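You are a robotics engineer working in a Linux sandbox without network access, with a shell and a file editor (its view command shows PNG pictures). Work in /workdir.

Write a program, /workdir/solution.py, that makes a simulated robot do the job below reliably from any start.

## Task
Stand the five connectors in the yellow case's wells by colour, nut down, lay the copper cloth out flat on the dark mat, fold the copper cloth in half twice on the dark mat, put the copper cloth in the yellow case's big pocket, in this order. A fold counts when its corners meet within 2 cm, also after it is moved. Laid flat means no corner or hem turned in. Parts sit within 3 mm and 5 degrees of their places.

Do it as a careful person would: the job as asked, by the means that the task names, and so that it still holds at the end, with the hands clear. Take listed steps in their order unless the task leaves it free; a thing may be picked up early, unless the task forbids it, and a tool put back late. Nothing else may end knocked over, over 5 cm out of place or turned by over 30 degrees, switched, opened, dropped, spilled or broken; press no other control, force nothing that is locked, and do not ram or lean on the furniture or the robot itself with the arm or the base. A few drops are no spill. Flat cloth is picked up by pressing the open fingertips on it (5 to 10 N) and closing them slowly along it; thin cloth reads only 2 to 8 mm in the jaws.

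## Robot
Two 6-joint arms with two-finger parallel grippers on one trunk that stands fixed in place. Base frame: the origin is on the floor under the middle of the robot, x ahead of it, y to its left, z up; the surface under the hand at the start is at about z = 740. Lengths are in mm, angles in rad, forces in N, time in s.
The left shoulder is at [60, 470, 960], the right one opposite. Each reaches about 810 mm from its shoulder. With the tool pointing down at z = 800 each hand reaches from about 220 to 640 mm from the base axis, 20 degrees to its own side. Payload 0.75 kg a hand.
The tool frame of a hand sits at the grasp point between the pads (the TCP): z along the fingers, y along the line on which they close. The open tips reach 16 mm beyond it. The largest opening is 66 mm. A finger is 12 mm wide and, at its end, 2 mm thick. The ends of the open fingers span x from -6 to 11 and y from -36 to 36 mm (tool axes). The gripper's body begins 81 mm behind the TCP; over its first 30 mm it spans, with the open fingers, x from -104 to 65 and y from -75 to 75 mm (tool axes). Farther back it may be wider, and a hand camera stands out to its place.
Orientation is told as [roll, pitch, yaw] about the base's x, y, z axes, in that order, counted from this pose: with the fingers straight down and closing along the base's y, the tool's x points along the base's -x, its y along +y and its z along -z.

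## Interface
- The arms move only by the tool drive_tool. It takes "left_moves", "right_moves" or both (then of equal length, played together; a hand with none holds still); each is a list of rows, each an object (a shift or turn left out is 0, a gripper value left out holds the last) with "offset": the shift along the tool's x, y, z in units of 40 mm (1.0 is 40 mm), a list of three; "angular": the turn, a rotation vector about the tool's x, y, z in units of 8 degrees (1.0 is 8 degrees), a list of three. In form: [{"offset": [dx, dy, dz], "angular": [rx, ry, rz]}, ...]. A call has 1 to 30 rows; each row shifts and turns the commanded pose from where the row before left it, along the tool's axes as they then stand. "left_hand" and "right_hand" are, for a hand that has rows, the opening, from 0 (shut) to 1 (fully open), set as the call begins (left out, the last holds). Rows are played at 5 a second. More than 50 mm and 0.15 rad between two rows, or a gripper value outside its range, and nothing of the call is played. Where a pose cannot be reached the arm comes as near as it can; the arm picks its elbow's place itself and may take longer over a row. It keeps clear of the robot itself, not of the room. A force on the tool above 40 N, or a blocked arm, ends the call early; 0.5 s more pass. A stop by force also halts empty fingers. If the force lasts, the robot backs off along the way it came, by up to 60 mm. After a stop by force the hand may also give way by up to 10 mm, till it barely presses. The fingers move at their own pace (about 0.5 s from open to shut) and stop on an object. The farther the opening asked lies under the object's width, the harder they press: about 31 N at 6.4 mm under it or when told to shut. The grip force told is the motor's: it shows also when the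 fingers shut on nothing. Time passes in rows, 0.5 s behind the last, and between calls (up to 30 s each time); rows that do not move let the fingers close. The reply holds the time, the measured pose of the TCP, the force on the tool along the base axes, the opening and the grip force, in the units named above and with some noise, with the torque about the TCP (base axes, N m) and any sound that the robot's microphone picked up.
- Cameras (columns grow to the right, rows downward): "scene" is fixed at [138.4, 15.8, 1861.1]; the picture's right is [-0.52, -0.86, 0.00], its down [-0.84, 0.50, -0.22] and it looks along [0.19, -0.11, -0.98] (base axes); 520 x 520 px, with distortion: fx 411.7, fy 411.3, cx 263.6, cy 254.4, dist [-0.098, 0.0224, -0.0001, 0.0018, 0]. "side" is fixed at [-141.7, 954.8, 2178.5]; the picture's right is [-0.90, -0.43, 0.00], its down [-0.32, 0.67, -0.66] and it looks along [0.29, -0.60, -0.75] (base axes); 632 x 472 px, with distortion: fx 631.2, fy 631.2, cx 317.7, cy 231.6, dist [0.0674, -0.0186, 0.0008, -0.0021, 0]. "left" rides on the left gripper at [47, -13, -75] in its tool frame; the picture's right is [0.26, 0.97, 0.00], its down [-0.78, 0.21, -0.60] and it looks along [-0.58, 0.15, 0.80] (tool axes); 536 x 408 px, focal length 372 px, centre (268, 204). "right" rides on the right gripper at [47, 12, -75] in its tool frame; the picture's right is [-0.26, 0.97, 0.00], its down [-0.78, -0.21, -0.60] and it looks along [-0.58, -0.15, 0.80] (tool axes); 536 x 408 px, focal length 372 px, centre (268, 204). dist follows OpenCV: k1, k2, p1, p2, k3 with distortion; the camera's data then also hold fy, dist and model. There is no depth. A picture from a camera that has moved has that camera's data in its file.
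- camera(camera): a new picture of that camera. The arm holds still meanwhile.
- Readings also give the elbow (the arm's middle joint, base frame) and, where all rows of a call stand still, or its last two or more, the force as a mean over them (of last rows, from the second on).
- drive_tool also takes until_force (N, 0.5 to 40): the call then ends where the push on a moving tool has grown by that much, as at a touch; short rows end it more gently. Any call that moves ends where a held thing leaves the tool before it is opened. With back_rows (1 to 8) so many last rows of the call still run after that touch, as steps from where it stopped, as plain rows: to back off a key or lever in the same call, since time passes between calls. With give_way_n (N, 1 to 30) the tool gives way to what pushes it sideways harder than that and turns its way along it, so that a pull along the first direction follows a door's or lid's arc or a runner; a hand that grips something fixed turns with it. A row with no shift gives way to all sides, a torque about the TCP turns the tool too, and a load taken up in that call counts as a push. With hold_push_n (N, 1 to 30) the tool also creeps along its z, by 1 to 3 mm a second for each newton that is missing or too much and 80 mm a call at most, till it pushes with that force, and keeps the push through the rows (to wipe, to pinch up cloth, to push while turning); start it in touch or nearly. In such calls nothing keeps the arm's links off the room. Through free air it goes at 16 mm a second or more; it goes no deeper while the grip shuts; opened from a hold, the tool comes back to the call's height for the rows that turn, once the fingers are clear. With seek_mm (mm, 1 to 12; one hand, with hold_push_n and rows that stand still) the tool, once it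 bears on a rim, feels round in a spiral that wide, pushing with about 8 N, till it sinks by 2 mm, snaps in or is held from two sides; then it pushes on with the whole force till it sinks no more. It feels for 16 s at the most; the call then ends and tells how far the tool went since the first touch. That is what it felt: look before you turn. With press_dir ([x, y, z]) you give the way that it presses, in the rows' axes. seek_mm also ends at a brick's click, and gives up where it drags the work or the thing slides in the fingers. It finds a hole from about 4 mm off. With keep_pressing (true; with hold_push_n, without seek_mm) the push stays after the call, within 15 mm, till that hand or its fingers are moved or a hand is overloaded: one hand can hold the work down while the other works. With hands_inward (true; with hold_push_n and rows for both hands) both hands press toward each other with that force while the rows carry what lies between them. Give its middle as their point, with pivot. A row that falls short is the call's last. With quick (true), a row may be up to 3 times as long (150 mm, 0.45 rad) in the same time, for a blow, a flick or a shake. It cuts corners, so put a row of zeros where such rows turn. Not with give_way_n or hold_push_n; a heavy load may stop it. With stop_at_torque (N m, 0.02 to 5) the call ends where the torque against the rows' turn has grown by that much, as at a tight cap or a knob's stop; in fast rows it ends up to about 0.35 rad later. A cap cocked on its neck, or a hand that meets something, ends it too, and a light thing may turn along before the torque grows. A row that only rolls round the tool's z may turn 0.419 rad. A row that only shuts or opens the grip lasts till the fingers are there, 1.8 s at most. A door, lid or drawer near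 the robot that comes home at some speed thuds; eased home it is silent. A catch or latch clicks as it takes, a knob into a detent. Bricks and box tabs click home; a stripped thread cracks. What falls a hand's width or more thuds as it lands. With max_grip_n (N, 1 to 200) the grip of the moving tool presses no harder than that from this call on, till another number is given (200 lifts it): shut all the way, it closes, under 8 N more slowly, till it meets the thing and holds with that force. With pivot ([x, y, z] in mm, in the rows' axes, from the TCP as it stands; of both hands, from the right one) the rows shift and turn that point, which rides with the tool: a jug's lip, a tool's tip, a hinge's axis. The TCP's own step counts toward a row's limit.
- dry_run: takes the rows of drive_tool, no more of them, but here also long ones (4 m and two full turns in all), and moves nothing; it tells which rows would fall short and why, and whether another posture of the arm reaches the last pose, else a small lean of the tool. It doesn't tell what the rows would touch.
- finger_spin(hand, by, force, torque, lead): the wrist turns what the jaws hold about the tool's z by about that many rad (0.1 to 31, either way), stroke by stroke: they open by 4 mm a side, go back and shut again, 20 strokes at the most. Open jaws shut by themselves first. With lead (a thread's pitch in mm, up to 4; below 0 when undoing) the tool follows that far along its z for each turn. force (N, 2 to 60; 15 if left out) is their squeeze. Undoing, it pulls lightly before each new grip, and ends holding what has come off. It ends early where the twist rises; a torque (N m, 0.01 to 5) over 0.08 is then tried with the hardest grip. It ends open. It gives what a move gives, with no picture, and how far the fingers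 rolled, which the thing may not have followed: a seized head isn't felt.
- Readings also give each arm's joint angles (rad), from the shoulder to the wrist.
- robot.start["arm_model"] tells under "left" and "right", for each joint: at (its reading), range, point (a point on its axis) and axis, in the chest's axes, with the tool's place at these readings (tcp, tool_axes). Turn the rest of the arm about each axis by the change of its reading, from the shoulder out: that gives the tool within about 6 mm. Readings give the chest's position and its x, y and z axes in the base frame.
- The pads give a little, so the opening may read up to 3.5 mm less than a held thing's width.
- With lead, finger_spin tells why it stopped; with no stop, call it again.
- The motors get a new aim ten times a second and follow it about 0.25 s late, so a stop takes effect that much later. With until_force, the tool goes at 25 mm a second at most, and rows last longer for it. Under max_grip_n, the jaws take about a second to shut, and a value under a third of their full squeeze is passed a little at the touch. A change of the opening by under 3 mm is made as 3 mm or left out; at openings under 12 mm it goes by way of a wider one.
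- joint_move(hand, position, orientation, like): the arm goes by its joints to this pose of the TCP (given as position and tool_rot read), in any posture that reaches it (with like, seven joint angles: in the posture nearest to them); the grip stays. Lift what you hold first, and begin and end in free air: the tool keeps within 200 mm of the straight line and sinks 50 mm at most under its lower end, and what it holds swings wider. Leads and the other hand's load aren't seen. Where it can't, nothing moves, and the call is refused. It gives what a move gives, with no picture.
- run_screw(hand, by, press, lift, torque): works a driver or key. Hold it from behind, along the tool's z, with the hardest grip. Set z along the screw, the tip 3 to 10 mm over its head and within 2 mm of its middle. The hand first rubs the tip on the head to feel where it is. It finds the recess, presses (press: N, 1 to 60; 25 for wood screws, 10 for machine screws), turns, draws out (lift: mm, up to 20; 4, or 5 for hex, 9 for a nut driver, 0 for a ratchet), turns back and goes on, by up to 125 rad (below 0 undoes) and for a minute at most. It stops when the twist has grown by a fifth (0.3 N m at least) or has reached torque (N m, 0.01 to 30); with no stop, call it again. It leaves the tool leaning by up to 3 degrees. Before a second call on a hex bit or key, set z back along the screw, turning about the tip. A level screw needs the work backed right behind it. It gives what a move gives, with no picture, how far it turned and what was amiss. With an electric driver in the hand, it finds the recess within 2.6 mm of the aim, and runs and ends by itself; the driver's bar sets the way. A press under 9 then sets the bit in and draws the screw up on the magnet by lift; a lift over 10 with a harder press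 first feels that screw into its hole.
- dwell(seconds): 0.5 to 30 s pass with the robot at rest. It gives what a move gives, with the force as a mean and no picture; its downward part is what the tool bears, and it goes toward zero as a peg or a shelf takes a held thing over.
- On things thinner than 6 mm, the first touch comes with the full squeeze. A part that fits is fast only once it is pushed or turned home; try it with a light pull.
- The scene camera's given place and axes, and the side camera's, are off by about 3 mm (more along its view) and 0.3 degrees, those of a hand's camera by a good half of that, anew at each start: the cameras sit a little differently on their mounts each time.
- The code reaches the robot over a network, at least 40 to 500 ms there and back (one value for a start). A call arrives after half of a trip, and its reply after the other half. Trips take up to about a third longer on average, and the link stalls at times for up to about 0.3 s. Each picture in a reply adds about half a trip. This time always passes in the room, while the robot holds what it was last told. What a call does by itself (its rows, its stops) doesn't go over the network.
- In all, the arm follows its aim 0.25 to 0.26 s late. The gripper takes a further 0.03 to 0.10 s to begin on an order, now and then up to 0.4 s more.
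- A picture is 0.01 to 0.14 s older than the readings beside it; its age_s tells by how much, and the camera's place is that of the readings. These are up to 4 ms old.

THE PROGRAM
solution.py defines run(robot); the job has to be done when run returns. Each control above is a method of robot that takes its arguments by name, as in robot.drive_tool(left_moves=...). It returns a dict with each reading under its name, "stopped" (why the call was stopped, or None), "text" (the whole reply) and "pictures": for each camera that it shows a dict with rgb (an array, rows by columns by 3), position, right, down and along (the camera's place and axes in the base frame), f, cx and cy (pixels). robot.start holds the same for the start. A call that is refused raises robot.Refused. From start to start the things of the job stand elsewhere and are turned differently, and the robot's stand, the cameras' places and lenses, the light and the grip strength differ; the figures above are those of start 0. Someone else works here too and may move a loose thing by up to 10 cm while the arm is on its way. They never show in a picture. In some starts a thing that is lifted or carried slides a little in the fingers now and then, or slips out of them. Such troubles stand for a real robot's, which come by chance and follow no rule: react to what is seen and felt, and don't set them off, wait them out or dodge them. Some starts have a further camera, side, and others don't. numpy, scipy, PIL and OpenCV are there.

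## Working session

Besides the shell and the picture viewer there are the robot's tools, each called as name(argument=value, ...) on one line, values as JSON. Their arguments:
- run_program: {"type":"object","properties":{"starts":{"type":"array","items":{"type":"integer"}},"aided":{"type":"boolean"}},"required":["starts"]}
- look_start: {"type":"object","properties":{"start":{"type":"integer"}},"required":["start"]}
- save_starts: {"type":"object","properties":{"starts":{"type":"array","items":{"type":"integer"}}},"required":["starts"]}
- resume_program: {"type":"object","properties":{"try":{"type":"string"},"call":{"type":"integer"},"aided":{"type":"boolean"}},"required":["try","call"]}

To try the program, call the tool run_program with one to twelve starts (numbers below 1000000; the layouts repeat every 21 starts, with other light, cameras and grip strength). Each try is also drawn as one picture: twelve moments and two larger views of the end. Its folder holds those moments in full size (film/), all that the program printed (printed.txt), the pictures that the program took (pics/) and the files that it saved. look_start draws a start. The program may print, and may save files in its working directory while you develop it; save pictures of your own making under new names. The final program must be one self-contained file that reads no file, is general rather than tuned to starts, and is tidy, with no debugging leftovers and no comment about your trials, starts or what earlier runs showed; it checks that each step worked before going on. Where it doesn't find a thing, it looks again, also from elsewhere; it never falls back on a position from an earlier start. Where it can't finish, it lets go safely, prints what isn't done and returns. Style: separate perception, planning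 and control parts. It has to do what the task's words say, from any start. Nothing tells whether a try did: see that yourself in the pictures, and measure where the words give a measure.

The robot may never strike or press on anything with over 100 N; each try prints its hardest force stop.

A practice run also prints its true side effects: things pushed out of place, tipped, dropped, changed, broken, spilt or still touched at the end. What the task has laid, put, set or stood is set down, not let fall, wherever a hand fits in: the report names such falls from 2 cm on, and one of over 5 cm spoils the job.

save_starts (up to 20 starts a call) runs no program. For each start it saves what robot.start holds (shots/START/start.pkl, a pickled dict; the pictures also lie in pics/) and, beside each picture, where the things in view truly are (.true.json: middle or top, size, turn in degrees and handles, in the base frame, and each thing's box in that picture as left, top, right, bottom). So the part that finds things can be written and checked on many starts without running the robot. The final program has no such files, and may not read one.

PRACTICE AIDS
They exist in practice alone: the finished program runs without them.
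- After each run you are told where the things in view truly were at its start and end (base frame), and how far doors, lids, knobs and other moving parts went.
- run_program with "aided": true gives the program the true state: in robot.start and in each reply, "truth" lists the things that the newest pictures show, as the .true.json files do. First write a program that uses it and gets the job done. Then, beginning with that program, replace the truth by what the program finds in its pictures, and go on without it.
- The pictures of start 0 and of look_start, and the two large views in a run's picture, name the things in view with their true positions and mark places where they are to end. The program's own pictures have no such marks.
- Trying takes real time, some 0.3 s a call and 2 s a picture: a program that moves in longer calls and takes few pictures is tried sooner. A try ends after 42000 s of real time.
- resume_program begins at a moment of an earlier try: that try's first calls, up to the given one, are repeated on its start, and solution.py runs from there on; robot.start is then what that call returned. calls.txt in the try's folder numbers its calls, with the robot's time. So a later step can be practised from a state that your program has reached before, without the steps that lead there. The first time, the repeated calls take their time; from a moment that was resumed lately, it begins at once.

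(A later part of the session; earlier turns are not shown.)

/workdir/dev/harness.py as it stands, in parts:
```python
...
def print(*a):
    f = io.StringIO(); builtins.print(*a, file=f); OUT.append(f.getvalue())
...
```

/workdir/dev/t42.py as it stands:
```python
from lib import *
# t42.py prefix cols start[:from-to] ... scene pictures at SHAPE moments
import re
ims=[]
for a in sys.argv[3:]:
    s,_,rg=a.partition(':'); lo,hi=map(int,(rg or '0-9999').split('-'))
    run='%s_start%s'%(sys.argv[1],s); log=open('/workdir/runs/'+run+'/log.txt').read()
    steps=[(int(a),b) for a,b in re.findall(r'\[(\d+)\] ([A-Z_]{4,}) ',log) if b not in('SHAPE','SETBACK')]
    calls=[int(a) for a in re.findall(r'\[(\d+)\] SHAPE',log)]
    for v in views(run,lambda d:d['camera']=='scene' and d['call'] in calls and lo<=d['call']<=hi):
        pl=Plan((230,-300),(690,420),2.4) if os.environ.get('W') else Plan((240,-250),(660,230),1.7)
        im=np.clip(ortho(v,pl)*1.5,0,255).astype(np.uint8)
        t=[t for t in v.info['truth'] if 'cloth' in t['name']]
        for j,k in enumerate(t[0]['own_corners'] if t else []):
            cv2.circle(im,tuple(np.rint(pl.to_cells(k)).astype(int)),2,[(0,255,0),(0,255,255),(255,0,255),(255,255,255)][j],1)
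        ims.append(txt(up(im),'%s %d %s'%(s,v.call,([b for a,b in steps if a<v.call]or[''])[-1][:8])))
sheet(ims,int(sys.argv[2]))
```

run_program(starts=[36,37,38,39,40,41,42,43,44,45,46,47], aided=true)

```text
start 36: the program ran to its end; ended at 808 s after 454 calls; force stops 0; side effects: none; picture: runs/056_start36/film.png
truly, at the start (base frame, mm): red attenuator middle [328.0, -551.0, 768.0], turned 79.0 degrees; orange attenuator middle [241.0, -596.0, 768.0], turned 32.0 degrees; blue attenuator middle [259.0, -270.0, 768.0], turned 103.0 degrees; white finned load middle [235.0, -507.0, 769.0], turned -177.0 degrees; green stub aerial middle [228.0, -436.0, 780.0], turned -93.0 degrees; copper cloth middle [465.0, 301.0, 760.0], its own corners [[541.0, 359.0, 752.0], [465.0, 313.0, 741.0], [378.0, 219.0, 741.0], [533.0, 324.0, 741.0]], 19% lying open; dark mat top [430.0, -30.0, 742.0], turned -90.0 degrees; yellow case's big pocket top [465.0, -375.0, 744.0], turned -90.0 degrees; yellow case middle [435.0, -375.0, 757.0], turned -90.0 degrees
truly, at the end (base frame, mm): red attenuator middle [328.0, -551.0, 768.0], turned 79.0 degrees; orange attenuator middle [241.0, -596.0, 768.0], turned 32.0 degrees; blue attenuator middle [259.0, -270.0, 768.0], turned 103.0 degrees; white finned load middle [235.0, -507.0, 769.0], turned -177.0 degrees; green stub aerial middle [228.0, -436.0, 780.0], turned -93.0 degrees; copper cloth middle [434.0, -34.0, 755.0], its own corners [[375.0, -8.0, 747.0], [405.0, 63.0, 757.0], [335.0, 23.0, 743.0], [334.0, 10.0, 743.0]], 28% lying open; dark mat top [430.0, -30.0, 742.0], turned -90.0 degrees; yellow case's big pocket top [465.0, -375.0, 744.0], turned -90.0 degrees
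19 O D 36 S 48 L 91 A L 98 B 96 F1 51 (15) F2 26 (65) G 14 O D 15 ! 25 O D 28 S 53 L 96 B 94 F1 50 (9) F2 28 (90) TIME t807

start 37: the program ran to its end; ended at 774 s after 390 calls; force stops 0; side effects: none; picture: runs/056_start37/film.png
truly, at the start (base frame, mm): red attenuator middle [294.0, -475.0, 768.0], turned -116.0 degrees; orange attenuator middle [305.0, -538.0, 768.0], turned 105.0 degrees; blue attenuator middle [309.0, -394.0, 768.0], turned 92.0 degrees; white finned load middle [421.0, -603.0, 769.0], turned -90.0 degrees; green stub aerial middle [362.0, -641.0, 780.0], turned 141.0 degrees; copper cloth middle [434.0, 265.0, 760.0], its own corners [[520.0, 312.0, 750.0], [436.0, 271.0, 741.0], [339.0, 178.0, 741.0], [493.0, 280.0, 748.0]], 19% lying open; dark mat top [480.0, -80.0, 742.0], turned -90.0 degrees; yellow case's big pocket top [515.0, -425.0, 744.0], turned -90.0 degrees; yellow case middle [485.0, -425.0, 757.0], turned -90.0 degrees
truly, at the end (base frame, mm): red attenuator middle [294.0, -475.0, 768.0], turned -116.0 degrees; orange attenuator middle [305.0, -538.0, 768.0], turned 105.0 degrees; blue attenuator middle [309.0, -394.0, 768.0], turned 92.0 degrees; white finned load middle [421.0, -603.0, 769.0], turned -90.0 degrees; green stub aerial middle [362.0, -641.0, 780.0], turned 141.0 degrees; copper cloth middle [440.0, -46.0, 744.0], its own corners [[283.0, -209.0, 752.0], [302.0, 92.0, 762.0], [604.0, 113.0, 749.0], [595.0, -209.0, 743.0]], 99% lying open; dark mat top [480.0, -80.0, 742.0], turned -90.0 degrees; yellow case's big pocket top [515.0, -425.0, 744.0], turned -90.0 degrees; yellow case middle [485.0, -425.0, 757.0], turned -90.0 degrees
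19 O D 36 S 34 ! 34 O D 35 S 60 L 97 B 96 A L 95 B 93 B 96 A L 98 A L 99 TIME t773

start 38: the program ran to its end; ended at 764 s after 390 calls; force stops 0; side effects: shield cloth is still touched; picture: runs/056_start38/film.png
truly, at the start (base frame, mm): red attenuator middle [238.0, -486.0, 768.0], turned 147.0 degrees; orange attenuator middle [244.0, -547.0, 768.0], turned 110.0 degrees; blue attenuator middle [258.0, -327.0, 768.0], turned -118.0 degrees; white finned load middle [318.0, -577.0, 769.0], turned -95.0 degrees; green stub aerial middle [233.0, -383.0, 780.0], turned -77.0 degrees; copper cloth middle [446.0, 259.0, 759.0], its own corners [[481.0, 358.0, 755.0], [448.0, 268.0, 741.0], [406.0, 142.0, 741.0], [494.0, 313.0, 741.0]], 19% lying open; yellow case's big pocket top [465.0, -425.0, 744.0], turned -90.0 degrees; yellow case middle [435.0, -425.0, 757.0], turned -90.0 degrees
truly, at the end (base frame, mm): red attenuator middle [238.0, -486.0, 768.0], turned 147.0 degrees; orange attenuator middle [244.0, -547.0, 768.0], turned 110.0 degrees; blue attenuator middle [258.0, -327.0, 768.0], turned -118.0 degrees; white finned load middle [318.0, -577.0, 769.0], turned -95.0 degrees; green stub aerial middle [233.0, -383.0, 780.0], turned -77.0 degrees; copper cloth middle [365.0, 33.0, 759.0], its own corners [[378.0, 83.0, 748.0], [438.0, 60.0, 743.0], [414.0, 79.0, 745.0], [309.0, 33.0, 742.0]], 20% lying open; dark mat top [430.0, -80.0, 742.0], turned -90.0 degrees; yellow case's big pocket top [465.0, -425.0, 744.0], turned -90.0 degrees; yellow case middle [435.0, -425.0, 757.0], turned -90.0 degrees
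19 O D 43 S 46 L 96 A L 99 B 98 F1 51 (18) F2 28 (105) G 18 O D 37 S 48 L 64 O ! 64 G 17 O TIME t764

start 39: the program ran to its end; ended at 767 s after 365 calls; force stops 0; side effects: none; picture: runs/056_start39/film.png
truly, at the start (base frame, mm): red attenuator middle [328.0, -505.0, 768.0], turned 9.0 degrees; orange attenuator middle [275.0, -492.0, 768.0], turned 2.0 degrees; blue attenuator middle [241.0, -216.0, 768.0], turned -95.0 degrees; white finned load middle [422.0, -517.0, 769.0], turned 180.0 degrees; green stub aerial middle [250.0, -301.0, 780.0], turned 70.0 degrees; copper cloth middle [376.0, 341.0, 760.0], its own corners [[441.0, 421.0, 741.0], [361.0, 351.0, 741.0], [284.0, 285.0, 741.0], [455.0, 353.0, 741.0]], 21% lying open; dark mat top [430.0, 20.0, 742.0], turned -90.0 degrees; yellow case's big pocket top [465.0, -325.0, 744.0], turned -90.0 degrees; yellow case middle [435.0, -325.0, 757.0], turned -90.0 degrees
truly, at the end (base frame, mm): red attenuator middle [328.0, -505.0, 768.0], turned 9.0 degrees; orange attenuator middle [275.0, -492.0, 768.0], turned 2.0 degrees; blue attenuator middle [241.0, -216.0, 768.0], turned -95.0 degrees; white finned load middle [422.0, -517.0, 769.0], turned 180.0 degrees; green stub aerial middle [250.0, -301.0, 780.0], turned 70.0 degrees; copper cloth middle [447.0, 58.0, 744.0], its own corners [[606.0, -110.0, 743.0], [610.0, 216.0, 743.0], [284.0, 215.0, 745.0], [283.0, -102.0, 749.0]], 97% lying open; dark mat top [430.0, 20.0, 742.0], turned -90.0 degrees; yellow case's big pocket top [465.0, -325.0, 744.0], turned -90.0 degrees
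21 O D 37 S 34 L 92 A L 97 B 98 F1 51 (11) F2 28 (112) G 16 O D 46 S 38 L 96 B 97 TIME t766

start 40: the program ran to its end; ended at 819 s after 414 calls; force stops 0; side effects: none; picture: runs/056_start40/film.png
truly, at the start (base frame, mm): red attenuator middle [233.0, -478.0, 768.0], turned 39.0 degrees; orange attenuator middle [247.0, -398.0, 768.0], turned -79.0 degrees; blue attenuator middle [223.0, -313.0, 768.0], turned -94.0 degrees; white finned load middle [383.0, -555.0, 769.0], turned 66.0 degrees; green stub aerial middle [242.0, -560.0, 780.0], turned 35.0 degrees; copper cloth middle [353.0, 261.0, 761.0], its own corners [[437.0, 315.0, 753.0], [353.0, 275.0, 741.0], [264.0, 173.0, 743.0], [426.0, 274.0, 741.0]], 18% lying open; dark mat top [430.0, -30.0, 742.0], turned -90.0 degrees; yellow case's big pocket top [465.0, -375.0, 744.0], turned -90.0 degrees; yellow case middle [435.0, -375.0, 757.0], turned -90.0 degrees
truly, at the end (base frame, mm): red attenuator middle [233.0, -478.0, 768.0], turned 39.0 degrees; orange attenuator middle [247.0, -398.0, 768.0], turned -79.0 degrees; blue attenuator middle [223.0, -313.0, 768.0], turned -94.0 degrees; white finned load middle [383.0, -555.0, 769.0], turned 66.0 degrees; green stub aerial middle [242.0, -560.0, 780.0], turned 35.0 degrees; copper cloth middle [446.0, -2.0, 744.0], its own corners [[286.0, 156.0, 743.0], [283.0, -159.0, 743.0], [605.0, -170.0, 743.0], [605.0, 151.0, 748.0]], 96% lying open; dark mat top [430.0, -30.0, 742.0], turned -90.0 degrees; yellow case's big pocket top [465.0, -375.0, 744.0], turned -90.0 degrees
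18 O ! 19 O D 38 S 32 ! 32 G 21 O D 38 S 46 L 98 B 95 F1 49 (12) G 18 O D 34 S 48 L 97 B 96 TIME t818

start 41: the program ran to its end; ended at 766 s after 410 calls; force stops 0; side effects: shield cloth is still touched; picture: runs/056_start41/film.png
truly, at the start (base frame, mm): red attenuator middle [308.0, -556.0, 768.0], turned 43.0 degrees; orange attenuator middle [226.0, -360.0, 768.0], turned -122.0 degrees; blue attenuator middle [222.0, -280.0, 768.0], turned -91.0 degrees; white finned load middle [253.0, -453.0, 769.0], turned -92.0 degrees; green stub aerial middle [261.0, -313.0, 780.0], turned 127.0 degrees; copper cloth middle [410.0, 294.0, 760.0], its own corners [[469.0, 370.0, 744.0], [405.0, 307.0, 741.0], [325.0, 206.0, 741.0], [484.0, 346.0, 741.0]], 21% lying open; dark mat top [430.0, -30.0, 742.0], turned -90.0 degrees; yellow case's big pocket top [465.0, -375.0, 744.0], turned -90.0 degrees; yellow case middle [435.0, -375.0, 757.0], turned -90.0 degrees
truly, at the end (base frame, mm): red attenuator middle [308.0, -556.0, 768.0], turned 43.0 degrees; orange attenuator middle [226.0, -360.0, 768.0], turned -122.0 degrees; blue attenuator middle [222.0, -280.0, 768.0], turned -91.0 degrees; white finned load middle [253.0, -453.0, 769.0], turned -92.0 degrees; green stub aerial middle [261.0, -313.0, 780.0], turned 127.0 degrees; copper cloth middle [485.0, 37.0, 752.0], its own corners [[346.0, -4.0, 743.0], [543.0, 173.0, 784.0], [369.0, 52.0, 743.0], [538.0, -135.0, 771.0]], 43% lying open; dark mat top [430.0, -30.0, 742.0], turned -90.0 degrees; yellow case's big pocket top [465.0, -375.0, 744.0], turned -90.0 degrees; leaflet middle [772.0, -190.0, 873.0], turned -93.0 degrees; yellow case middle [435.0, -375.0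, 757.0], turned -90.0 degrees
21 O D 40 S 40 L 98 A L 95 A L 92 A L 99 B 95 F1 50 (14) F2 27 (40) W 27 (38) END1 t596| G 19 O D 44 S 44 TIME t765

start 42: the program ran to its end; ended at 659 s after 351 calls; force stops 0; side effects: none; picture: runs/056_start42/film.png
truly, at the start (base frame, mm): red attenuator middle [313.0, -580.0, 768.0], turned -94.0 degrees; orange attenuator middle [222.0, -409.0, 768.0], turned -172.0 degrees; blue attenuator middle [226.0, -301.0, 768.0], turned -99.0 degrees; white finned load middle [253.0, -523.0, 769.0], turned -159.0 degrees; green stub aerial middle [259.0, -344.0, 780.0], turned -52.0 degrees; copper cloth middle [429.0, 304.0, 762.0], its own corners [[524.0, 330.0, 741.0], [429.0, 302.0, 741.0], [327.0, 242.0, 741.0], [506.0, 333.0, 760.0]], 19% lying open; dark mat top [430.0, -30.0, 742.0], turned -90.0 degrees; yellow case's big pocket top [465.0, -375.0, 744.0], turned -90.0 degrees; yellow case middle [435.0, -375.0, 757.0], turned -90.0 degrees
truly, at the end (base frame, mm): red attenuator middle [313.0, -580.0, 768.0], turned -94.0 degrees; orange attenuator middle [222.0, -409.0, 768.0], turned -172.0 degrees; blue attenuator middle [226.0, -301.0, 768.0], turned -99.0 degrees; white finned load middle [253.0, -523.0, 769.0], turned -159.0 degrees; green stub aerial middle [259.0, -344.0, 780.0], turned -52.0 degrees; copper cloth middle [460.0, -394.0, 748.0], its own corners [[381.0, -308.0, 745.0], [382.0, -307.0, 748.0], [393.0, -319.0, 748.0], [400.0, -321.0, 766.0]], 27% lying open; dark mat top [430.0, -30.0, 742.0], turned -90.0 degrees; yellow case's big pocket top [465.0, -375.0, 744.0], turned -90.0 degrees
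19 O D 36 S 45 L 90 A L 96 A L 97 B 94 B 96 F1 51 (19) F2 26 (37) W 27 (31) END1 t658| t658

start 43: the program ran to its end; ended at 781 s after 435 calls; force stops 0; side effects: shield cloth is still touched; picture: runs/056_start43/film.png
truly, at the start (base frame, mm): red attenuator middle [255.0, -479.0, 768.0], turned -88.0 degrees; orange attenuator middle [253.0, -360.0, 768.0], turned -36.0 degrees; blue attenuator middle [227.0, -282.0, 768.0], turned -95.0 degrees; white finned load middle [350.0, -569.0, 769.0], turned 108.0 degrees; green stub aerial middle [292.0, -560.0, 780.0], turned -145.0 degrees; copper cloth middle [443.0, 336.0, 757.0], its own corners [[533.0, 379.0, 741.0], [437.0, 352.0, 741.0], [334.0, 273.0, 741.0], [510.0, 322.0, 741.0]], 21% lying open; dark mat top [430.0, -30.0, 742.0], turned -90.0 degrees; yellow case's big pocket top [465.0, -375.0, 744.0], turned -90.0 degrees; yellow case middle [435.0, -375.0, 757.0], turned -90.0 degrees
truly, at the end (base frame, mm): red attenuator middle [255.0, -479.0, 768.0], turned -88.0 degrees; orange attenuator middle [253.0, -360.0, 768.0], turned -36.0 degrees; blue attenuator middle [227.0, -282.0, 768.0], turned -95.0 degrees; white finned load middle [350.0, -569.0, 769.0], turned 108.0 degrees; green stub aerial middle [292.0, -560.0, 780.0], turned -145.0 degrees; copper cloth middle [492.0, 87.0, 753.0], its own corners [[537.0, -84.0, 773.0], [402.0, 147.0, 763.0], [482.0, 74.0, 748.0], [381.0, 108.0, 765.0]], 35% lying open; dark mat top [430.0, -30.0, 742.0], turned -90.0 degrees; yellow case's big pocket top [465.0, -375.0, 744.0], turned -90.0 degrees; leaflet middle [803.0, -68.0, 873.0], turned -94.0 degrees; yellow case middle [435.0, -375.0, 757.0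], turned -90.0 degrees
21 O D 36 S 42 L 98 B 94 F1 51 (26) F2 25 (37) W 27 (35) END1 t418| G 21 O D 28 S 30 ! 31 O D 30 S 26 ! 27 G 20 O D 31 S 36 TIME t781

start 44: the program ran to its end; ended at 811 s after 460 calls; force stops 0; side effects: none; picture: runs/056_start44/film.png
truly, at the start (base frame, mm): red attenuator middle [251.0, -373.0, 768.0], turned -73.0 degrees; orange attenuator middle [253.0, -451.0, 768.0], turned -97.0 degrees; blue attenuator middle [244.0, -270.0, 768.0], turned -95.0 degrees; white finned load middle [333.0, -562.0, 769.0], turned 32.0 degrees; green stub aerial middle [237.0, -318.0, 780.0], turned 74.0 degrees; copper cloth middle [402.0, 297.0, 759.0], its own corners [[458.0, 384.0, 741.0], [398.0, 311.0, 741.0], [334.0, 197.0, 741.0], [466.0, 361.0, 741.0]], 23% lying open; dark mat top [430.0, -30.0, 742.0], turned -90.0 degrees; yellow case's big pocket top [465.0, -375.0, 744.0], turned -90.0 degrees; yellow case middle [435.0, -375.0, 757.0], turned -90.0 degrees
truly, at the end (base frame, mm): red attenuator middle [251.0, -373.0, 768.0], turned -73.0 degrees; orange attenuator middle [253.0, -451.0, 768.0], turned -97.0 degrees; blue attenuator middle [244.0, -270.0, 768.0], turned -95.0 degrees; white finned load middle [333.0, -562.0, 769.0], turned 32.0 degrees; green stub aerial middle [237.0, -318.0, 780.0], turned 74.0 degrees; copper cloth middle [425.0, -43.0, 751.0], its own corners [[355.0, 43.0, 750.0], [354.0, 35.0, 748.0], [369.0, 25.0, 746.0], [331.0, -1.0, 747.0]], 26% lying open; dark mat top [430.0, -30.0, 742.0], turned -90.0 degrees; yellow case's big pocket top [465.0, -375.0, 744.0], turned -90.0 degrees
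23 O D 28 S 45 L 50 O D 35 S 47 L 46 G 19 O D 26 ! 27 O D 39 S 48 L 94 A L 97 A L 96 B 94 F1 51 (10) F2 26 (50) TIME t811

start 45: the program ran to its end; ended at 795 s after 407 calls; force stops 0; side effects: none; picture: runs/056_start45/film.png
truly, at the start (base frame, mm): red attenuator middle [417.0, -635.0, 768.0], turned -1.0 degrees; orange attenuator middle [291.0, -512.0, 768.0], turned -87.0 degrees; blue attenuator middle [296.0, -447.0, 768.0], turned 178.0 degrees; white finned load middle [381.0, -587.0, 769.0], turned -72.0 degrees; green stub aerial middle [304.0, -318.0, 780.0], turned 170.0 degrees; copper cloth middle [471.0, 295.0, 761.0], its own corners [[546.0, 360.0, 749.0], [461.0, 302.0, 741.0], [380.0, 218.0, 741.0], [530.0, 288.0, 752.0]], 17% lying open; dark mat top [480.0, -80.0, 742.0], turned -90.0 degrees; yellow case's big pocket top [515.0, -425.0, 744.0], turned -90.0 degrees
truly, at the end (base frame, mm): red attenuator middle [417.0, -635.0, 768.0], turned -1.0 degrees; orange attenuator middle [291.0, -512.0, 768.0], turned -87.0 degrees; blue attenuator middle [296.0, -447.0, 768.0], turned 178.0 degrees; white finned load middle [381.0, -587.0, 769.0], turned -72.0 degrees; green stub aerial middle [304.0, -318.0, 780.0], turned 170.0 degrees; copper cloth middle [440.0, -52.0, 744.0], its own corners [[592.0, -223.0, 748.0], [606.0, 102.0, 743.0], [284.0, 105.0, 750.0], [277.0, -197.0, 743.0]], 97% lying open; dark mat top [480.0, -80.0, 742.0], turned -90.0 degrees; yellow case's big pocket top [515.0, -425.0, 744.0], turned -90.0 degrees
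17 O D 46 S 33 ! 33 O D 34 S 49 L 94 A L 100 B 100 F1 52 (16) F2 31 (94) G 16 O D 40 S 63 L 100 B 97 TIME t794

start 46: the program ran to its end; ended at 773 s after 447 calls; force stops 0; side effects: shield cloth is still touched; picture: runs/056_start46/film.png
truly, at the start (base frame, mm): red attenuator middle [281.0, -480.0, 768.0], turned -136.0 degrees; orange attenuator middle [445.0, -532.0, 768.0], turned -56.0 degrees; blue attenuator middle [289.0, -280.0, 768.0], turned -80.0 degrees; white finned load middle [378.0, -529.0, 769.0], turned -111.0 degrees; green stub aerial middle [286.0, -369.0, 780.0], turned -108.0 degrees; copper cloth middle [451.0, 274.0, 759.0], its own corners [[503.0, 358.0, 750.0], [448.0, 287.0, 741.0], [364.0, 184.0, 741.0], [534.0, 336.0, 741.0]], 24% lying open; dark mat top [480.0, -30.0, 742.0], turned -90.0 degrees; yellow case's big pocket top [515.0, -375.0, 744.0], turned -90.0 degrees; yellow case middle [485.0, -375.0, 757.0], turned -90.0 degrees
truly, at the end (base frame, mm): red attenuator middle [281.0, -480.0, 768.0], turned -136.0 degrees; orange attenuator middle [445.0, -532.0, 768.0], turned -56.0 degrees; blue attenuator middle [289.0, -280.0, 768.0], turned -80.0 degrees; white finned load middle [378.0, -529.0, 769.0], turned -111.0 degrees; green stub aerial middle [286.0, -369.0, 780.0], turned -108.0 degrees; copper cloth middle [368.0, 180.0, 750.0], its own corners [[333.0, 383.0, 785.0], [316.0, 126.0, 752.0], [354.0, 8.0, 760.0], [336.0, 125.0, 743.0]], 39% lying open; dark mat top [480.0, -30.0, 742.0], turned -90.0 degrees; yellow case's big pocket top [515.0, -375.0, 744.0], turned -90.0 degrees; yellow case middle [485.0, -375.0, 757.0], turned -90.0 degrees
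24 O D 41 S 54 L 70 A L 91 A L 100 B 92 B 93 A L 100 B 96 F1 50 (18) F2 26 (103) G 17 O D 41 TIME t773

start 47: the program ran to its end; ended at 771 s after 414 calls; force stops 0; side effects: shield cloth is still touched; picture: runs/056_start47/film.png
truly, at the start (base frame, mm): red attenuator middle [241.0, -361.0, 768.0], turned -16.0 degrees; orange attenuator middle [259.0, -409.0, 768.0], turned -100.0 degrees; blue attenuator middle [241.0, -274.0, 768.0], turned -85.0 degrees; white finned load middle [241.0, -494.0, 769.0], turned 85.0 degrees; green stub aerial middle [238.0, -315.0, 780.0], turned -85.0 degrees; copper cloth middle [439.0, 307.0, 761.0], its own corners [[519.0, 359.0, 741.0], [435.0, 322.0, 741.0], [352.0, 230.0, 741.0], [489.0, 298.0, 741.0]], 19% lying open; dark mat top [430.0, -30.0, 742.0], turned -90.0 degrees; yellow case's big pocket top [465.0, -375.0, 744.0], turned -90.0 degrees; yellow case middle [435.0, -375.0, 757.0], turned -90.0 degrees; leaflet middle [751.0, -135.0, 873.0], turned -89.0 degrees
truly, at the end (base frame, mm): red attenuator middle [241.0, -361.0, 768.0], turned -16.0 degrees; orange attenuator middle [259.0, -409.0, 768.0], turned -100.0 degrees; blue attenuator middle [241.0, -274.0, 768.0], turned -85.0 degrees; white finned load middle [241.0, -494.0, 769.0], turned 85.0 degrees; green stub aerial middle [238.0, -315.0, 780.0], turned -85.0 degrees; copper cloth middle [451.0, 10.0, 744.0], its own corners [[587.0, 158.0, 743.0], [291.0, 153.0, 744.0], [296.0, -160.0, 753.0], [590.0, -118.0, 770.0]], 96% lying open; dark mat top [430.0, -30.0, 742.0], turned -90.0 degrees; yellow case's big pocket top [465.0, -375.0, 744.0], turned -90.0 degrees; leaflet middle [751.0, -135.0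, 873.0], turned -89.0 degrees; yellow case middle [435.0, -375.0, 757.0], turned -90.0 degrees
19 O D 38 S 50 L 97 A L 97 B 94 B 95 F1 50 (8) F2 28 (145) G 14 O D 17 ! 19 O D 36 S 48 L 98 A TIME t770
```

```bash
cd /workdir; for s in 36 38 39 41 42 43; do echo "== $s"; awk '/IRON|HALVE|QUARTER|STOW/{p=1} /FETCH|LAY_AGAIN|OPEN_OUT/{p=0} p' runs/056_start$s/log.txt | cut -c1-200 | head -42; done
```

```text
== 36
[136] IRON t=241 
   [147] slid l [617,158] miss [2,-1,1] [-14,-26,2]
   [154] slid l [277,173] miss [-2,3,1] [3,-8,1]
   [166] slid r [266,-179] miss [1,2,-1] [7,9,-1]
   [173] slid r [612,-196] miss [0,0,0] [-5,6,0]
[176] SHAPE 1.001/0.96 true [[595,-185,748],[279,-164,754],[283,153,751],[602,130,743]]
      frame [[279,-165],[588,-185],[608,133],[284,162]] [310,319,325,327] ['Tip([289,152],117,f11)']
[176] HALVE t=304 
   [179] hems l[0,2] r[0,1] [[595,-185,748],[279,-164,754],[283,153,751],[602,130,743]]
   [185] touch 42 l miss[1,-2,1] at[447,138] yaw -92 lean 0 r miss[2,2,0] at[436,-162] yaw 88 lean 0
   [189] gaps [2.3, 2.0] at ['[446,135,2][0,0]', '[433,-160,-1][0,0]'] [[577,-188,748],[287,-166,754],[298,157,749],[592,137,743]]
   [192] low ['[449,126,25]', '[450,-169,25]'] [[310,-189,743],[308,-181,755],[305,139,756],[308,136,751]]
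[199] SHAPE 0.527/0.51 true [[326,-188,743],[324,-180,755],[326,140,757],[328,138,750]]
      frame [[316,-189],[486,-181],[486,139],[320,141]] [170,320,166,330] ['Tip([326,-182],-143,f12)', 'Tip([328,137],148,f8)']
      MEET 15 
   [202] closeup
[203] QUARTER t=354 
   [205] hems l[0,0] [[326,-188,743],[324,-180,755],[326,140,757],[328,138,750]]
   [213] touch 44 l miss[1,-1,1] at[327,-19] yaw -89 lean 7
   [216] gaps [4.1] at ['[352,-17,3][25,1]'] [[323,-183,743],[322,-173,754],[325,138,753],[327,135,749]]
   took {l:Tip([318,-18],-179,f0)}
   [219] hems r[-4,0] [[323,-182,743],[322,-172,753],[323,135,752],[325,132,748]]
   [225] touch 42 r miss[1,2,1] at[479,-20] yaw 1 lean 9
   [228] gaps [7.6] at ['[482,-23,1][9,0]'] [[328,-181,743],[333,-170,755],[329,133,754],[329,130,750]]
   [231] low ['[382,-93,25]', '[494,-102,16]'] [[329,10,752],[331,-19,743],[344,52,763],[343,34,753]]
[238] SHAPE 0.277/0.26 true [[317,-14,749],[318,-27,743],[335,32,764],[334,15,754]]
      frame [[339,-150],[497,-138],[488,32],[311,32]] [158,171,177,185] ['Tip([333,19],149,f26)', 'Tip([488,-127],-51,f14)']
      MEET 65 
   [240] closeup
[348] IRON t=625 
   [359] slid l [609,179] miss [-1,1,-1] [-16,-28,-1]
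   [366] slid l [266,156] miss [-2,1,-1] [8,-4,-1]
   [378] slid r [284,-181] miss [1,1,-2] [2,11,-2]
   [385] slid r [621,-177] miss [0,2,0] [-15,30,0]
[388] SHAPE 0.977/0.94 true [[613,-169,743],[580,138,743],[276,140,748],[296,-171,751]]
      frame [[299,-169],[613,-170],[600,149],[280,148]] [314,320,321,317] ['Tip([589,143],30,f12)', 'Tip([320,139],90,f10)']
[388] HALVE t=688 
   [391] hems l[0,-3] r[0,3] [[613,-169,743],[580,138,743],[276,140,748],[296,-171,751]]
   [398] touch 42 l miss[2,-2,0] at[443,134] yaw -87 lean 0 r miss[0,0,-1] at[455,-156] yaw 93 lean 0
   [402] gaps [2.3, 2.2] at ['[439,132,2][0,0]', '[456,-154,0][0,0]'] [[601,-170,743],[580,138,743],[291,148,747],[310,-177,750]]
   [405] low ['[448,124,28]', '[448,-164,27]'] [[311,-183,749],[312,138,753],[306,144,759],[306,-178,755]]
[412] SHAPE 0.525/0.5 true [[330,-182,750],[333,139,755],[328,144,761],[326,-176,755]]
== 38
[138] IRON t=265 
   [149] slid l [613,111] miss [3,-2,2] [-18,-29,2]
   [156] slid l [274,120] miss [0,2,1] [1,-6,0]
   [168] slid r [266,-232] miss [1,2,-2] [4,14,-2]
   [175] slid r [612,-245] miss [-1,0,-2] [-6,11,-2]
[178] SHAPE 1.014/0.98 true [[596,-233,743],[279,-213,758],[280,101,749],[599,86,754]]
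      frame [[275,-218],[595,-236],[606,91],[286,104]] [320,327,321,322] []
[178] HALVE t=333 
   [181] hems l[0,3] r[0,2] [[596,-233,743],[279,-213,758],[280,101,749],[599,86,754]]
   [187] touch 42 l miss[1,-1,1] at[447,89] yaw -92 lean 0 r miss[4,3,-1] at[440,-212] yaw 88 lean 0
   [191] gaps [2.2, 7.6] at ['[446,85,2][1,0]', '[439,-211,-2][1,0]'] [[587,-231,743],[302,-216,758],[298,106,748],[585,90,754]]
   [194] low ['[449,95,26]', '[450,-196,25]'] [[316,-219,744],[315,-211,760],[305,109,752],[310,109,743]]
[201] SHAPE 0.530/0.51 true [[333,-218,744],[332,-210,760],[322,110,752],[326,110,743]]
      frame [[321,-221],[488,-218],[485,109],[319,108]] [167,326,167,328] ['Tip([331,-214],-147,f12)']
      MEET 18 
   [204] closeup
[205] QUARTER t=387 
   [207] hems l[0,0] [[333,-218,744],[332,-210,760],[322,110,752],[326,110,743]]
   [214] touch 44 l miss[0,-3,1] at[327,-54] yaw -89 lean 7
   [217] gaps [1.8] at ['[352,-53,8][25,1]'] [[331,-213,743],[330,-202,760],[321,104,751],[326,109,743]]
   took {l:Tip([319,-51],-179,f0)}
   [220] hems r[0,0] [[331,-213,744],[331,-202,760],[321,101,750],[327,109,743]]
   [227] touch 42 r miss[1,0,-1] at[478,-54] yaw 1 lean 0
   [230] gaps [7.2] at ['[479,-54,-2][0,0]'] [[335,-213,744],[343,-201,760],[329,99,752],[332,108,743]]
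   [233] low ['[361,-94,24]', '[475,-101,12]'] [[419,-15,743],[339,9,743],[329,47,743],[397,33,749]]
[240] SHAPE 0.286/0.28 true [[419,-15,743],[339,10,743],[324,30,743],[396,33,747]]
      frame [[340,-135],[492,-129],[516,37],[317,53]] [152,168,199,189] ['Tip([329,26],113,f29)', 'Tip([510,28],58,f11)']
      MEET 105 
   [242] closeup
== 39
[134] IRON t=281 
   [145] slid l [602,217] miss [0,1,0] [1,-10,0]
   [152] slid l [271,209] miss [-1,2,0] [7,-7,0]
   [164] slid r [265,-137] miss [1,2,-1] [9,6,-1]
   [171] slid r [609,-142] miss [0,0,1] [-7,15,1]
[174] SHAPE 1.027/0.98 true [[594,-126,743],[271,-123,752],[264,195,743],[590,202,743]]
      frame [[270,-126],[593,-128],[591,201],[268,198]] [323,328,323,324] []
[174] HALVE t=356 
   [177] hems l[0,0] r[0,3] [[594,-126,743],[271,-123,752],[264,195,743],[590,202,743]]
   [184] touch 42 l miss[0,-1,1] at[429,188] yaw -90 lean 0 r miss[-2,-1,-1] at[430,-114] yaw 90 lean 0
   [188] gaps [2.2, 2.0] at ['[432,186,1][0,0]', '[431,-112,-1][0,0]'] [[578,-127,743],[286,-123,752],[285,202,743],[580,203,743]]
   [191] low ['[450,134,27]', '[449,-167,24]'] [[311,-178,743],[309,-176,754],[307,148,745],[312,150,744]]
[198] SHAPE 0.539/0.51 true [[329,-179,743],[327,-177,754],[325,147,745],[330,149,745]]
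      frame [[317,-185],[487,-181],[490,143],[321,147]] [170,324,169,332] ['Tip([326,-179],-146,f10)']
      MEET 11 
   [201] closeup
[202] QUARTER t=417 
   [204] hems l[0,0] [[329,-179,743],[327,-177,754],[325,147,745],[330,149,745]]
   [211] touch 44 l miss[-1,-2,0] at[326,-14] yaw -90 lean 7
   [214] gaps [2.2] at ['[352,-19,3][25,-2]'] [[327,-175,743],[326,-171,754],[318,137,744],[329,144,745]]
   took {l:Tip([319,-13],179,f0)}
   [217] hems r[-1,0] [[327,-174,743],[327,-171,754],[318,134,743],[328,142,744]]
   [223] touch 42 r miss[2,3,1] at[485,-16] yaw -0 lean 14
   [226] gaps [7.3] at ['[490,-19,2][14,1]'] [[333,-173,743],[341,-170,754],[324,133,743],[333,142,744]]
   [229] low ['[389,-97,25]', '[517,-99,13]'] [[444,-31,743],[342,10,743],[344,33,743],[398,56,743]]
[236] SHAPE 0.300/0.29 true [[444,-32,743],[343,-2,743],[346,23,743],[402,55,743]]
      frame [[346,-150],[520,-125],[537,13],[342,85]] [176,139,208,236] ['Tip([357,22],103,f64)', 'Tip([363,-131],-132,f25)']
      MEET 112 
   [238] closeup
[325] IRON t=690 
   [336] slid l [623,231] miss [-1,0,-1] [1,-11,0]
   [343] slid l [283,235] miss [0,0,-1] [8,-6,-1]
   [355] slid r [282,-110] miss [0,1,-2] [9,4,-2]
   [362] slid r [619,-126] miss [2,1,1] [-4,12,1]
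[365] SHAPE 1.016/0.97 true [[606,-110,743],[610,216,743],[284,215,745],[283,-102,749]]
      frame [[287,-103],[604,-111],[610,216],[288,220]] [317,327,322,323] []
== 41
[192] IRON t=357 
   [203] slid l [614,168] miss [0,-1,0] [-21,-26,1]
   [210] slid l [274,173] miss [-1,1,0] [-4,-9,-1]
   [222] slid r [275,-173] miss [1,1,-1] [5,10,0]
   [229] slid r [616,-186] miss [0,1,-1] [-16,26,0]
[232] SHAPE 0.987/0.95 true [[610,-171,749],[297,-166,754],[284,154,746],[607,135,743]]
      frame [[293,-166],[601,-169],[605,143],[281,165]] [308,312,325,331] ['Tip([287,155],117,f11)']
[232] HALVE t=424 
   [235] hems l[0,1] r[0,2] [[610,-171,749],[297,-166,754],[284,154,746],[607,135,743]]
   [243] touch 42 l miss[-1,0,0] at[442,145] yaw -89 lean 0 r miss[1,1,0] at[448,-154] yaw 91 lean 0
   [247] gaps [2.0, 2.0] at ['[444,141,1][0,0]', '[445,-153,-1][0,0]'] [[591,-181,746],[306,-169,754],[299,156,746],[592,144,743]]
   [250] low ['[450,126,27]', '[449,-168,26]'] [[308,-189,743],[312,-183,755],[311,141,749],[316,136,746]]
[257] SHAPE 0.522/0.5 true [[326,-189,743],[329,-182,755],[329,142,748],[334,137,746]]
      frame [[316,-190],[474,-185],[492,138],[323,143]] [158,324,170,333] ['Tip([325,-184],-149,f10)']
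      MEET 14 
   [260] closeup
[261] QUARTER t=479 
   [263] hems l[-1,0] [[326,-189,743],[329,-182,755],[329,142,748],[334,137,746]]
   [272] touch 44 l miss[-1,2,0] at[325,-16] yaw -90 lean 7
   [275] gaps [4.0] at ['[355,-17,1][25,1]'] [[324,-183,743],[326,-175,755],[327,136,747],[334,132,745]]
   took {l:Tip([318,-17],-179,f0)}
   [278] hems r[-1,0] [[323,-183,743],[326,-175,755],[327,136,747],[334,132,745]]
   [284] touch 42 r miss[3,2,1] at[480,-21] yaw 0 lean 9
   [287] gaps [6.4] at ['[485,-24,1][9,1]'] [[330,-183,743],[338,-173,755],[335,136,748],[338,132,746]]
   [290] low ['[378,-93,26]', '[499,-100,14]'] [[335,17,743],[326,-9,743],[327,38,743],[334,10,748]]
[297] SHAPE 0.285/0.27 true [[335,0,743],[324,-16,743],[330,24,743],[335,-5,747]]
      frame [[346,-151],[507,-128],[497,45],[315,27]] [163,173,183,180] ['Tip([329,22],159,f14)', 'Tip([352,-139],-118,f13)', 'Tip([497,-123],-24,f11)']
      MEET 40 
   [299] closeup
[300] STOW t=550 
   [308] touch 48 r miss[0,1,-1] at[425,-127] yaw 7 lean 9
   [311] gaps [11.6] at ['[425,-105,0][-3,20]'] [[335,1,743],[324,-16,743],[330,25,744],[335,-4,747]]
   took {r:Tip([426,-139],-83,f0)}
   [314] low ['[467,-425,24]'] [[393,-302,747],[386,-307,745],[398,-272,751],[401,-303,753]]
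[321] SHAPE 0.246/0.27 true [[394,-317,747],[387,-322,745],[400,-287,750],[402,-318,752]]
      frame [[385,-462],[540,-474],[551,-313],[393,-293]] [156,161,159,168] ['Tip([407,-299],158,f15)', 'Tip([394,-454],-139,f12)']
      MEET 38 beyond -11
   [323] closeup
== 42
[180] IRON t=343 
   [191] slid l [619,176] miss [2,-1,0] [-1,-9,1]
   [198] slid l [273,181] miss [-2,0,1] [1,-4,0]
   [210] slid r [266,-161] miss [1,1,-1] [8,7,-1]
   [217] slid r [598,-180] miss [0,0,-1] [2,-3,0]
[220] SHAPE 0.975/0.94 true [[276,-154,743],[591,-173,744],[610,138,746],[290,155,758]]
      frame [[280,-150],[587,-172],[606,148],[284,168]] [308,321,322,318] ['Tip([292,155],121,f15)', 'Tip([604,140],77,f8)']
[220] IRON t=411 
   [231] slid l [612,163] miss [0,0,0] [-4,-12,1]
   [238] slid l [276,182] miss [-1,-2,1] [5,-7,1]
   [250] slid r [270,-163] miss [-1,-2,-2] [5,4,-1]
   [257] slid r [594,-186] miss [-3,-1,-1] [-4,8,-1]
[260] SHAPE 1.003/0.96 true [[271,-155,743],[590,-175,744],[609,147,748],[285,156,756]]
      frame [[276,-149],[588,-175],[608,156],[284,165]] [313,332,324,313] ['Tip([605,148],68,f9)', 'Tip([290,158],131,f8)']
[260] HALVE t=479 
   [263] hems l[0,3] r[0,2] [[271,-155,743],[590,-175,744],[609,147,748],[285,156,756]]
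   [269] touch 42 l miss[2,-2,1] at[448,151] yaw -92 lean 0 r miss[1,1,0] at[434,-149] yaw 88 lean 0
   [273] gaps [2.2, 2.6] at ['[446,148,2][0,-1]', '[435,-146,-1][0,0]'] [[287,-162,743],[581,-174,744],[594,153,747],[302,160,756]]
   [276] low ['[448,128,25]', '[451,-166,24]'] [[308,-186,745],[313,-186,743],[310,140,743],[309,136,761]]
[283] SHAPE 0.526/0.51 true [[326,-186,745],[330,-186,743],[331,141,743],[331,136,761]]
      frame [[316,-186],[488,-179],[489,138],[322,142]] [172,317,167,328] ['Tip([327,-181],-153,f11)', 'Tip([331,138],156,f9)']
      MEET 19 
   [286] closeup
[287] QUARTER t=535 
   [289] hems l[0,0] [[326,-186,745],[330,-186,743],[331,141,743],[331,136,761]]
   [298] touch 44 l miss[2,-2,1] at[329,-18] yaw -89 lean 7
   [301] gaps [2.4] at ['[353,-16,11][25,0]'] [[323,-177,744],[328,-178,743],[330,138,743],[329,131,758]]
   took {l:Tip([319,-16],-179,f0)}
   [304] hems r[-5,0] [[323,-177,744],[328,-178,743],[327,131,743],[329,124,761]]
   [311] touch 42 r miss[3,2,1] at[481,-18] yaw 1 lean 12
   [314] gaps [8.6] at ['[484,-16,1][13,1]'] [[337,-176,745],[333,-178,743],[329,131,743],[333,124,760]]
   [317] low ['[378,-94,26]', '[504,-102,11]'] [[332,19,743],[335,26,745],[347,36,744],[357,43,758]]
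[324] SHAPE 0.267/0.26 true [[331,-1,743],[333,5,745],[345,14,746],[355,21,760]]
      frame [[359,-141],[524,-129],[506,31],[328,21]] [165,162,179,166] ['Tip([337,6],121,f17)', 'Tip([516,-120],-51,f12)']
      MEET 37 
   [326] closeup
[327] STOW t=611 
   [335] touch 48 r miss[2,4,-1] at[442,-120] yaw 9 lean 9
   [338] gaps [8.4] at ['[443,-101,1][-3,21]'] [[331,-1,743],[333,6,745],[345,13,745],[354,19,759]]
   took {r:Tip([442,-135],-81,f0)}
   [341] low ['[468,-423,25]'] [[379,-295,745],[381,-295,748],[392,-307,748],[398,-309,766]]
[348] SHAPE 0.242/0.27 true [[381,-308,745],[382,-307,748],[393,-319,748],[400,-321,766]]
== 43
[106] IRON t=192 
   [117] slid l [618,184] miss [-1,3,1] [-17,-27,2]
   [124] slid l [276,181] miss [-1,1,-1] [0,-5,-2]
   [136] slid r [275,-177] miss [-1,0,-2] [3,3,-3]
   [143] slid r [613,-157] miss [2,0,1] [-8,13,2]
[146] SHAPE 0.984/0.94 true [[285,-153,745],[585,-149,743],[611,144,743],[288,166,754]]
      frame [[287,-151],[598,-164],[608,154],[287,174]] [311,318,322,325] ['Tip([593,-157],-50,f10)', 'Tip([292,167],129,f9)', 'Tip([596,4],-9,f8)']
[146] HALVE t=255 
   [149] hems l[0,0] r[0,4] [[285,-153,745],[585,-149,743],[611,144,743],[288,166,754]]
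   [157] touch 42 l miss[0,0,1] at[448,153] yaw -91 lean 0 r miss[1,1,0] at[444,-143] yaw 89 lean 0
   [161] gaps [2.2, 2.0] at ['[449,152,1][0,0]', '[447,-142,-1][1,0]'] [[297,-158,746],[575,-149,743],[595,155,743],[304,168,754]]
   [164] low ['[448,128,27]', '[447,-167,23]'] [[300,-182,752],[324,-169,745],[310,138,743],[308,144,756]]
[171] SHAPE 0.532/0.51 true [[324,-183,751],[346,-170,745],[328,138,743],[327,142,757]]
      frame [[317,-188],[488,-182],[486,140],[320,144]] [171,322,167,332] ['Tip([327,-182],-146,f12)', 'Tip([328,139],151,f10)']
      MEET 26 
   [174] closeup
[175] QUARTER t=307 
   [177] hems l[1,0] [[324,-183,751],[346,-170,745],[328,138,743],[327,142,757]]
   [184] touch 44 l miss[1,-2,0] at[328,-18] yaw -90 lean 7
   [187] gaps [3.5] at ['[352,-16,5][24,1]'] [[321,-176,750],[345,-166,745],[327,134,743],[326,137,756]]
   took {l:Tip([319,-16],-179,f0)}
   [190] hems r[-4,0] [[322,-175,751],[346,-166,745],[326,129,743],[325,130,756]]
   [196] touch 42 r miss[3,3,1] at[482,-18] yaw 0 lean 12
   [199] gaps [6.9] at ['[487,-17,1][13,1]'] [[337,-174,750],[349,-165,745],[328,129,743],[333,130,756]]
   [202] low ['[380,-94,26]', '[510,-99,14]'] [[337,23,743],[366,25,748],[343,29,748],[347,30,767]]
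[209] SHAPE 0.266/0.25 true [[335,5,743],[368,22,743],[342,12,749],[350,14,765]]
      frame [[363,-135],[530,-127],[506,35],[327,34]] [167,164,178,172] ['Tip([343,10],123,f28)', 'Tip([511,-114],-33,f23)']
      MEET 37 
   [211] closeup
[212] STOW t=373 
   [220] touch 48 r miss[1,0,-1] at[445,-120] yaw 10 lean 9
   [223] gaps [6.2] at ['[449,-92,3][-2,21]'] [[335,5,743],[368,22,743],[343,8,748],[351,10,765]]
   took {r:Tip([447,-131],-79,f0)}
   [226] low ['[470,-425,23]'] [[375,-303,745],[400,-284,745],[388,-315,748],[396,-313,764]]
[233] SHAPE 0.252/0.27 true [[377,-311,745],[403,-294,745],[390,-324,748],[398,-323,764]]
      frame [[385,-469],[539,-484],[552,-327],[384,-293]] [155,157,171,176] ['Tip([392,-318],108,f25)', 'Tip([538,-329],9,f13)', 'Tip([535,-472],-67,f12)']
      MEET 35 beyond -3
   [235] closeup
```

```bash
cd /workdir/dev; python3 t42.py 056 6 36:130-245 38:130-245 39:130-240 41:190-300 42:215-330 43:100-215 | tail -1; python3 -c "
import cv2; print(cv2.imread('/workdir/pics/a.png').shape)"
```

```text
(1000, 1710, 3)
```

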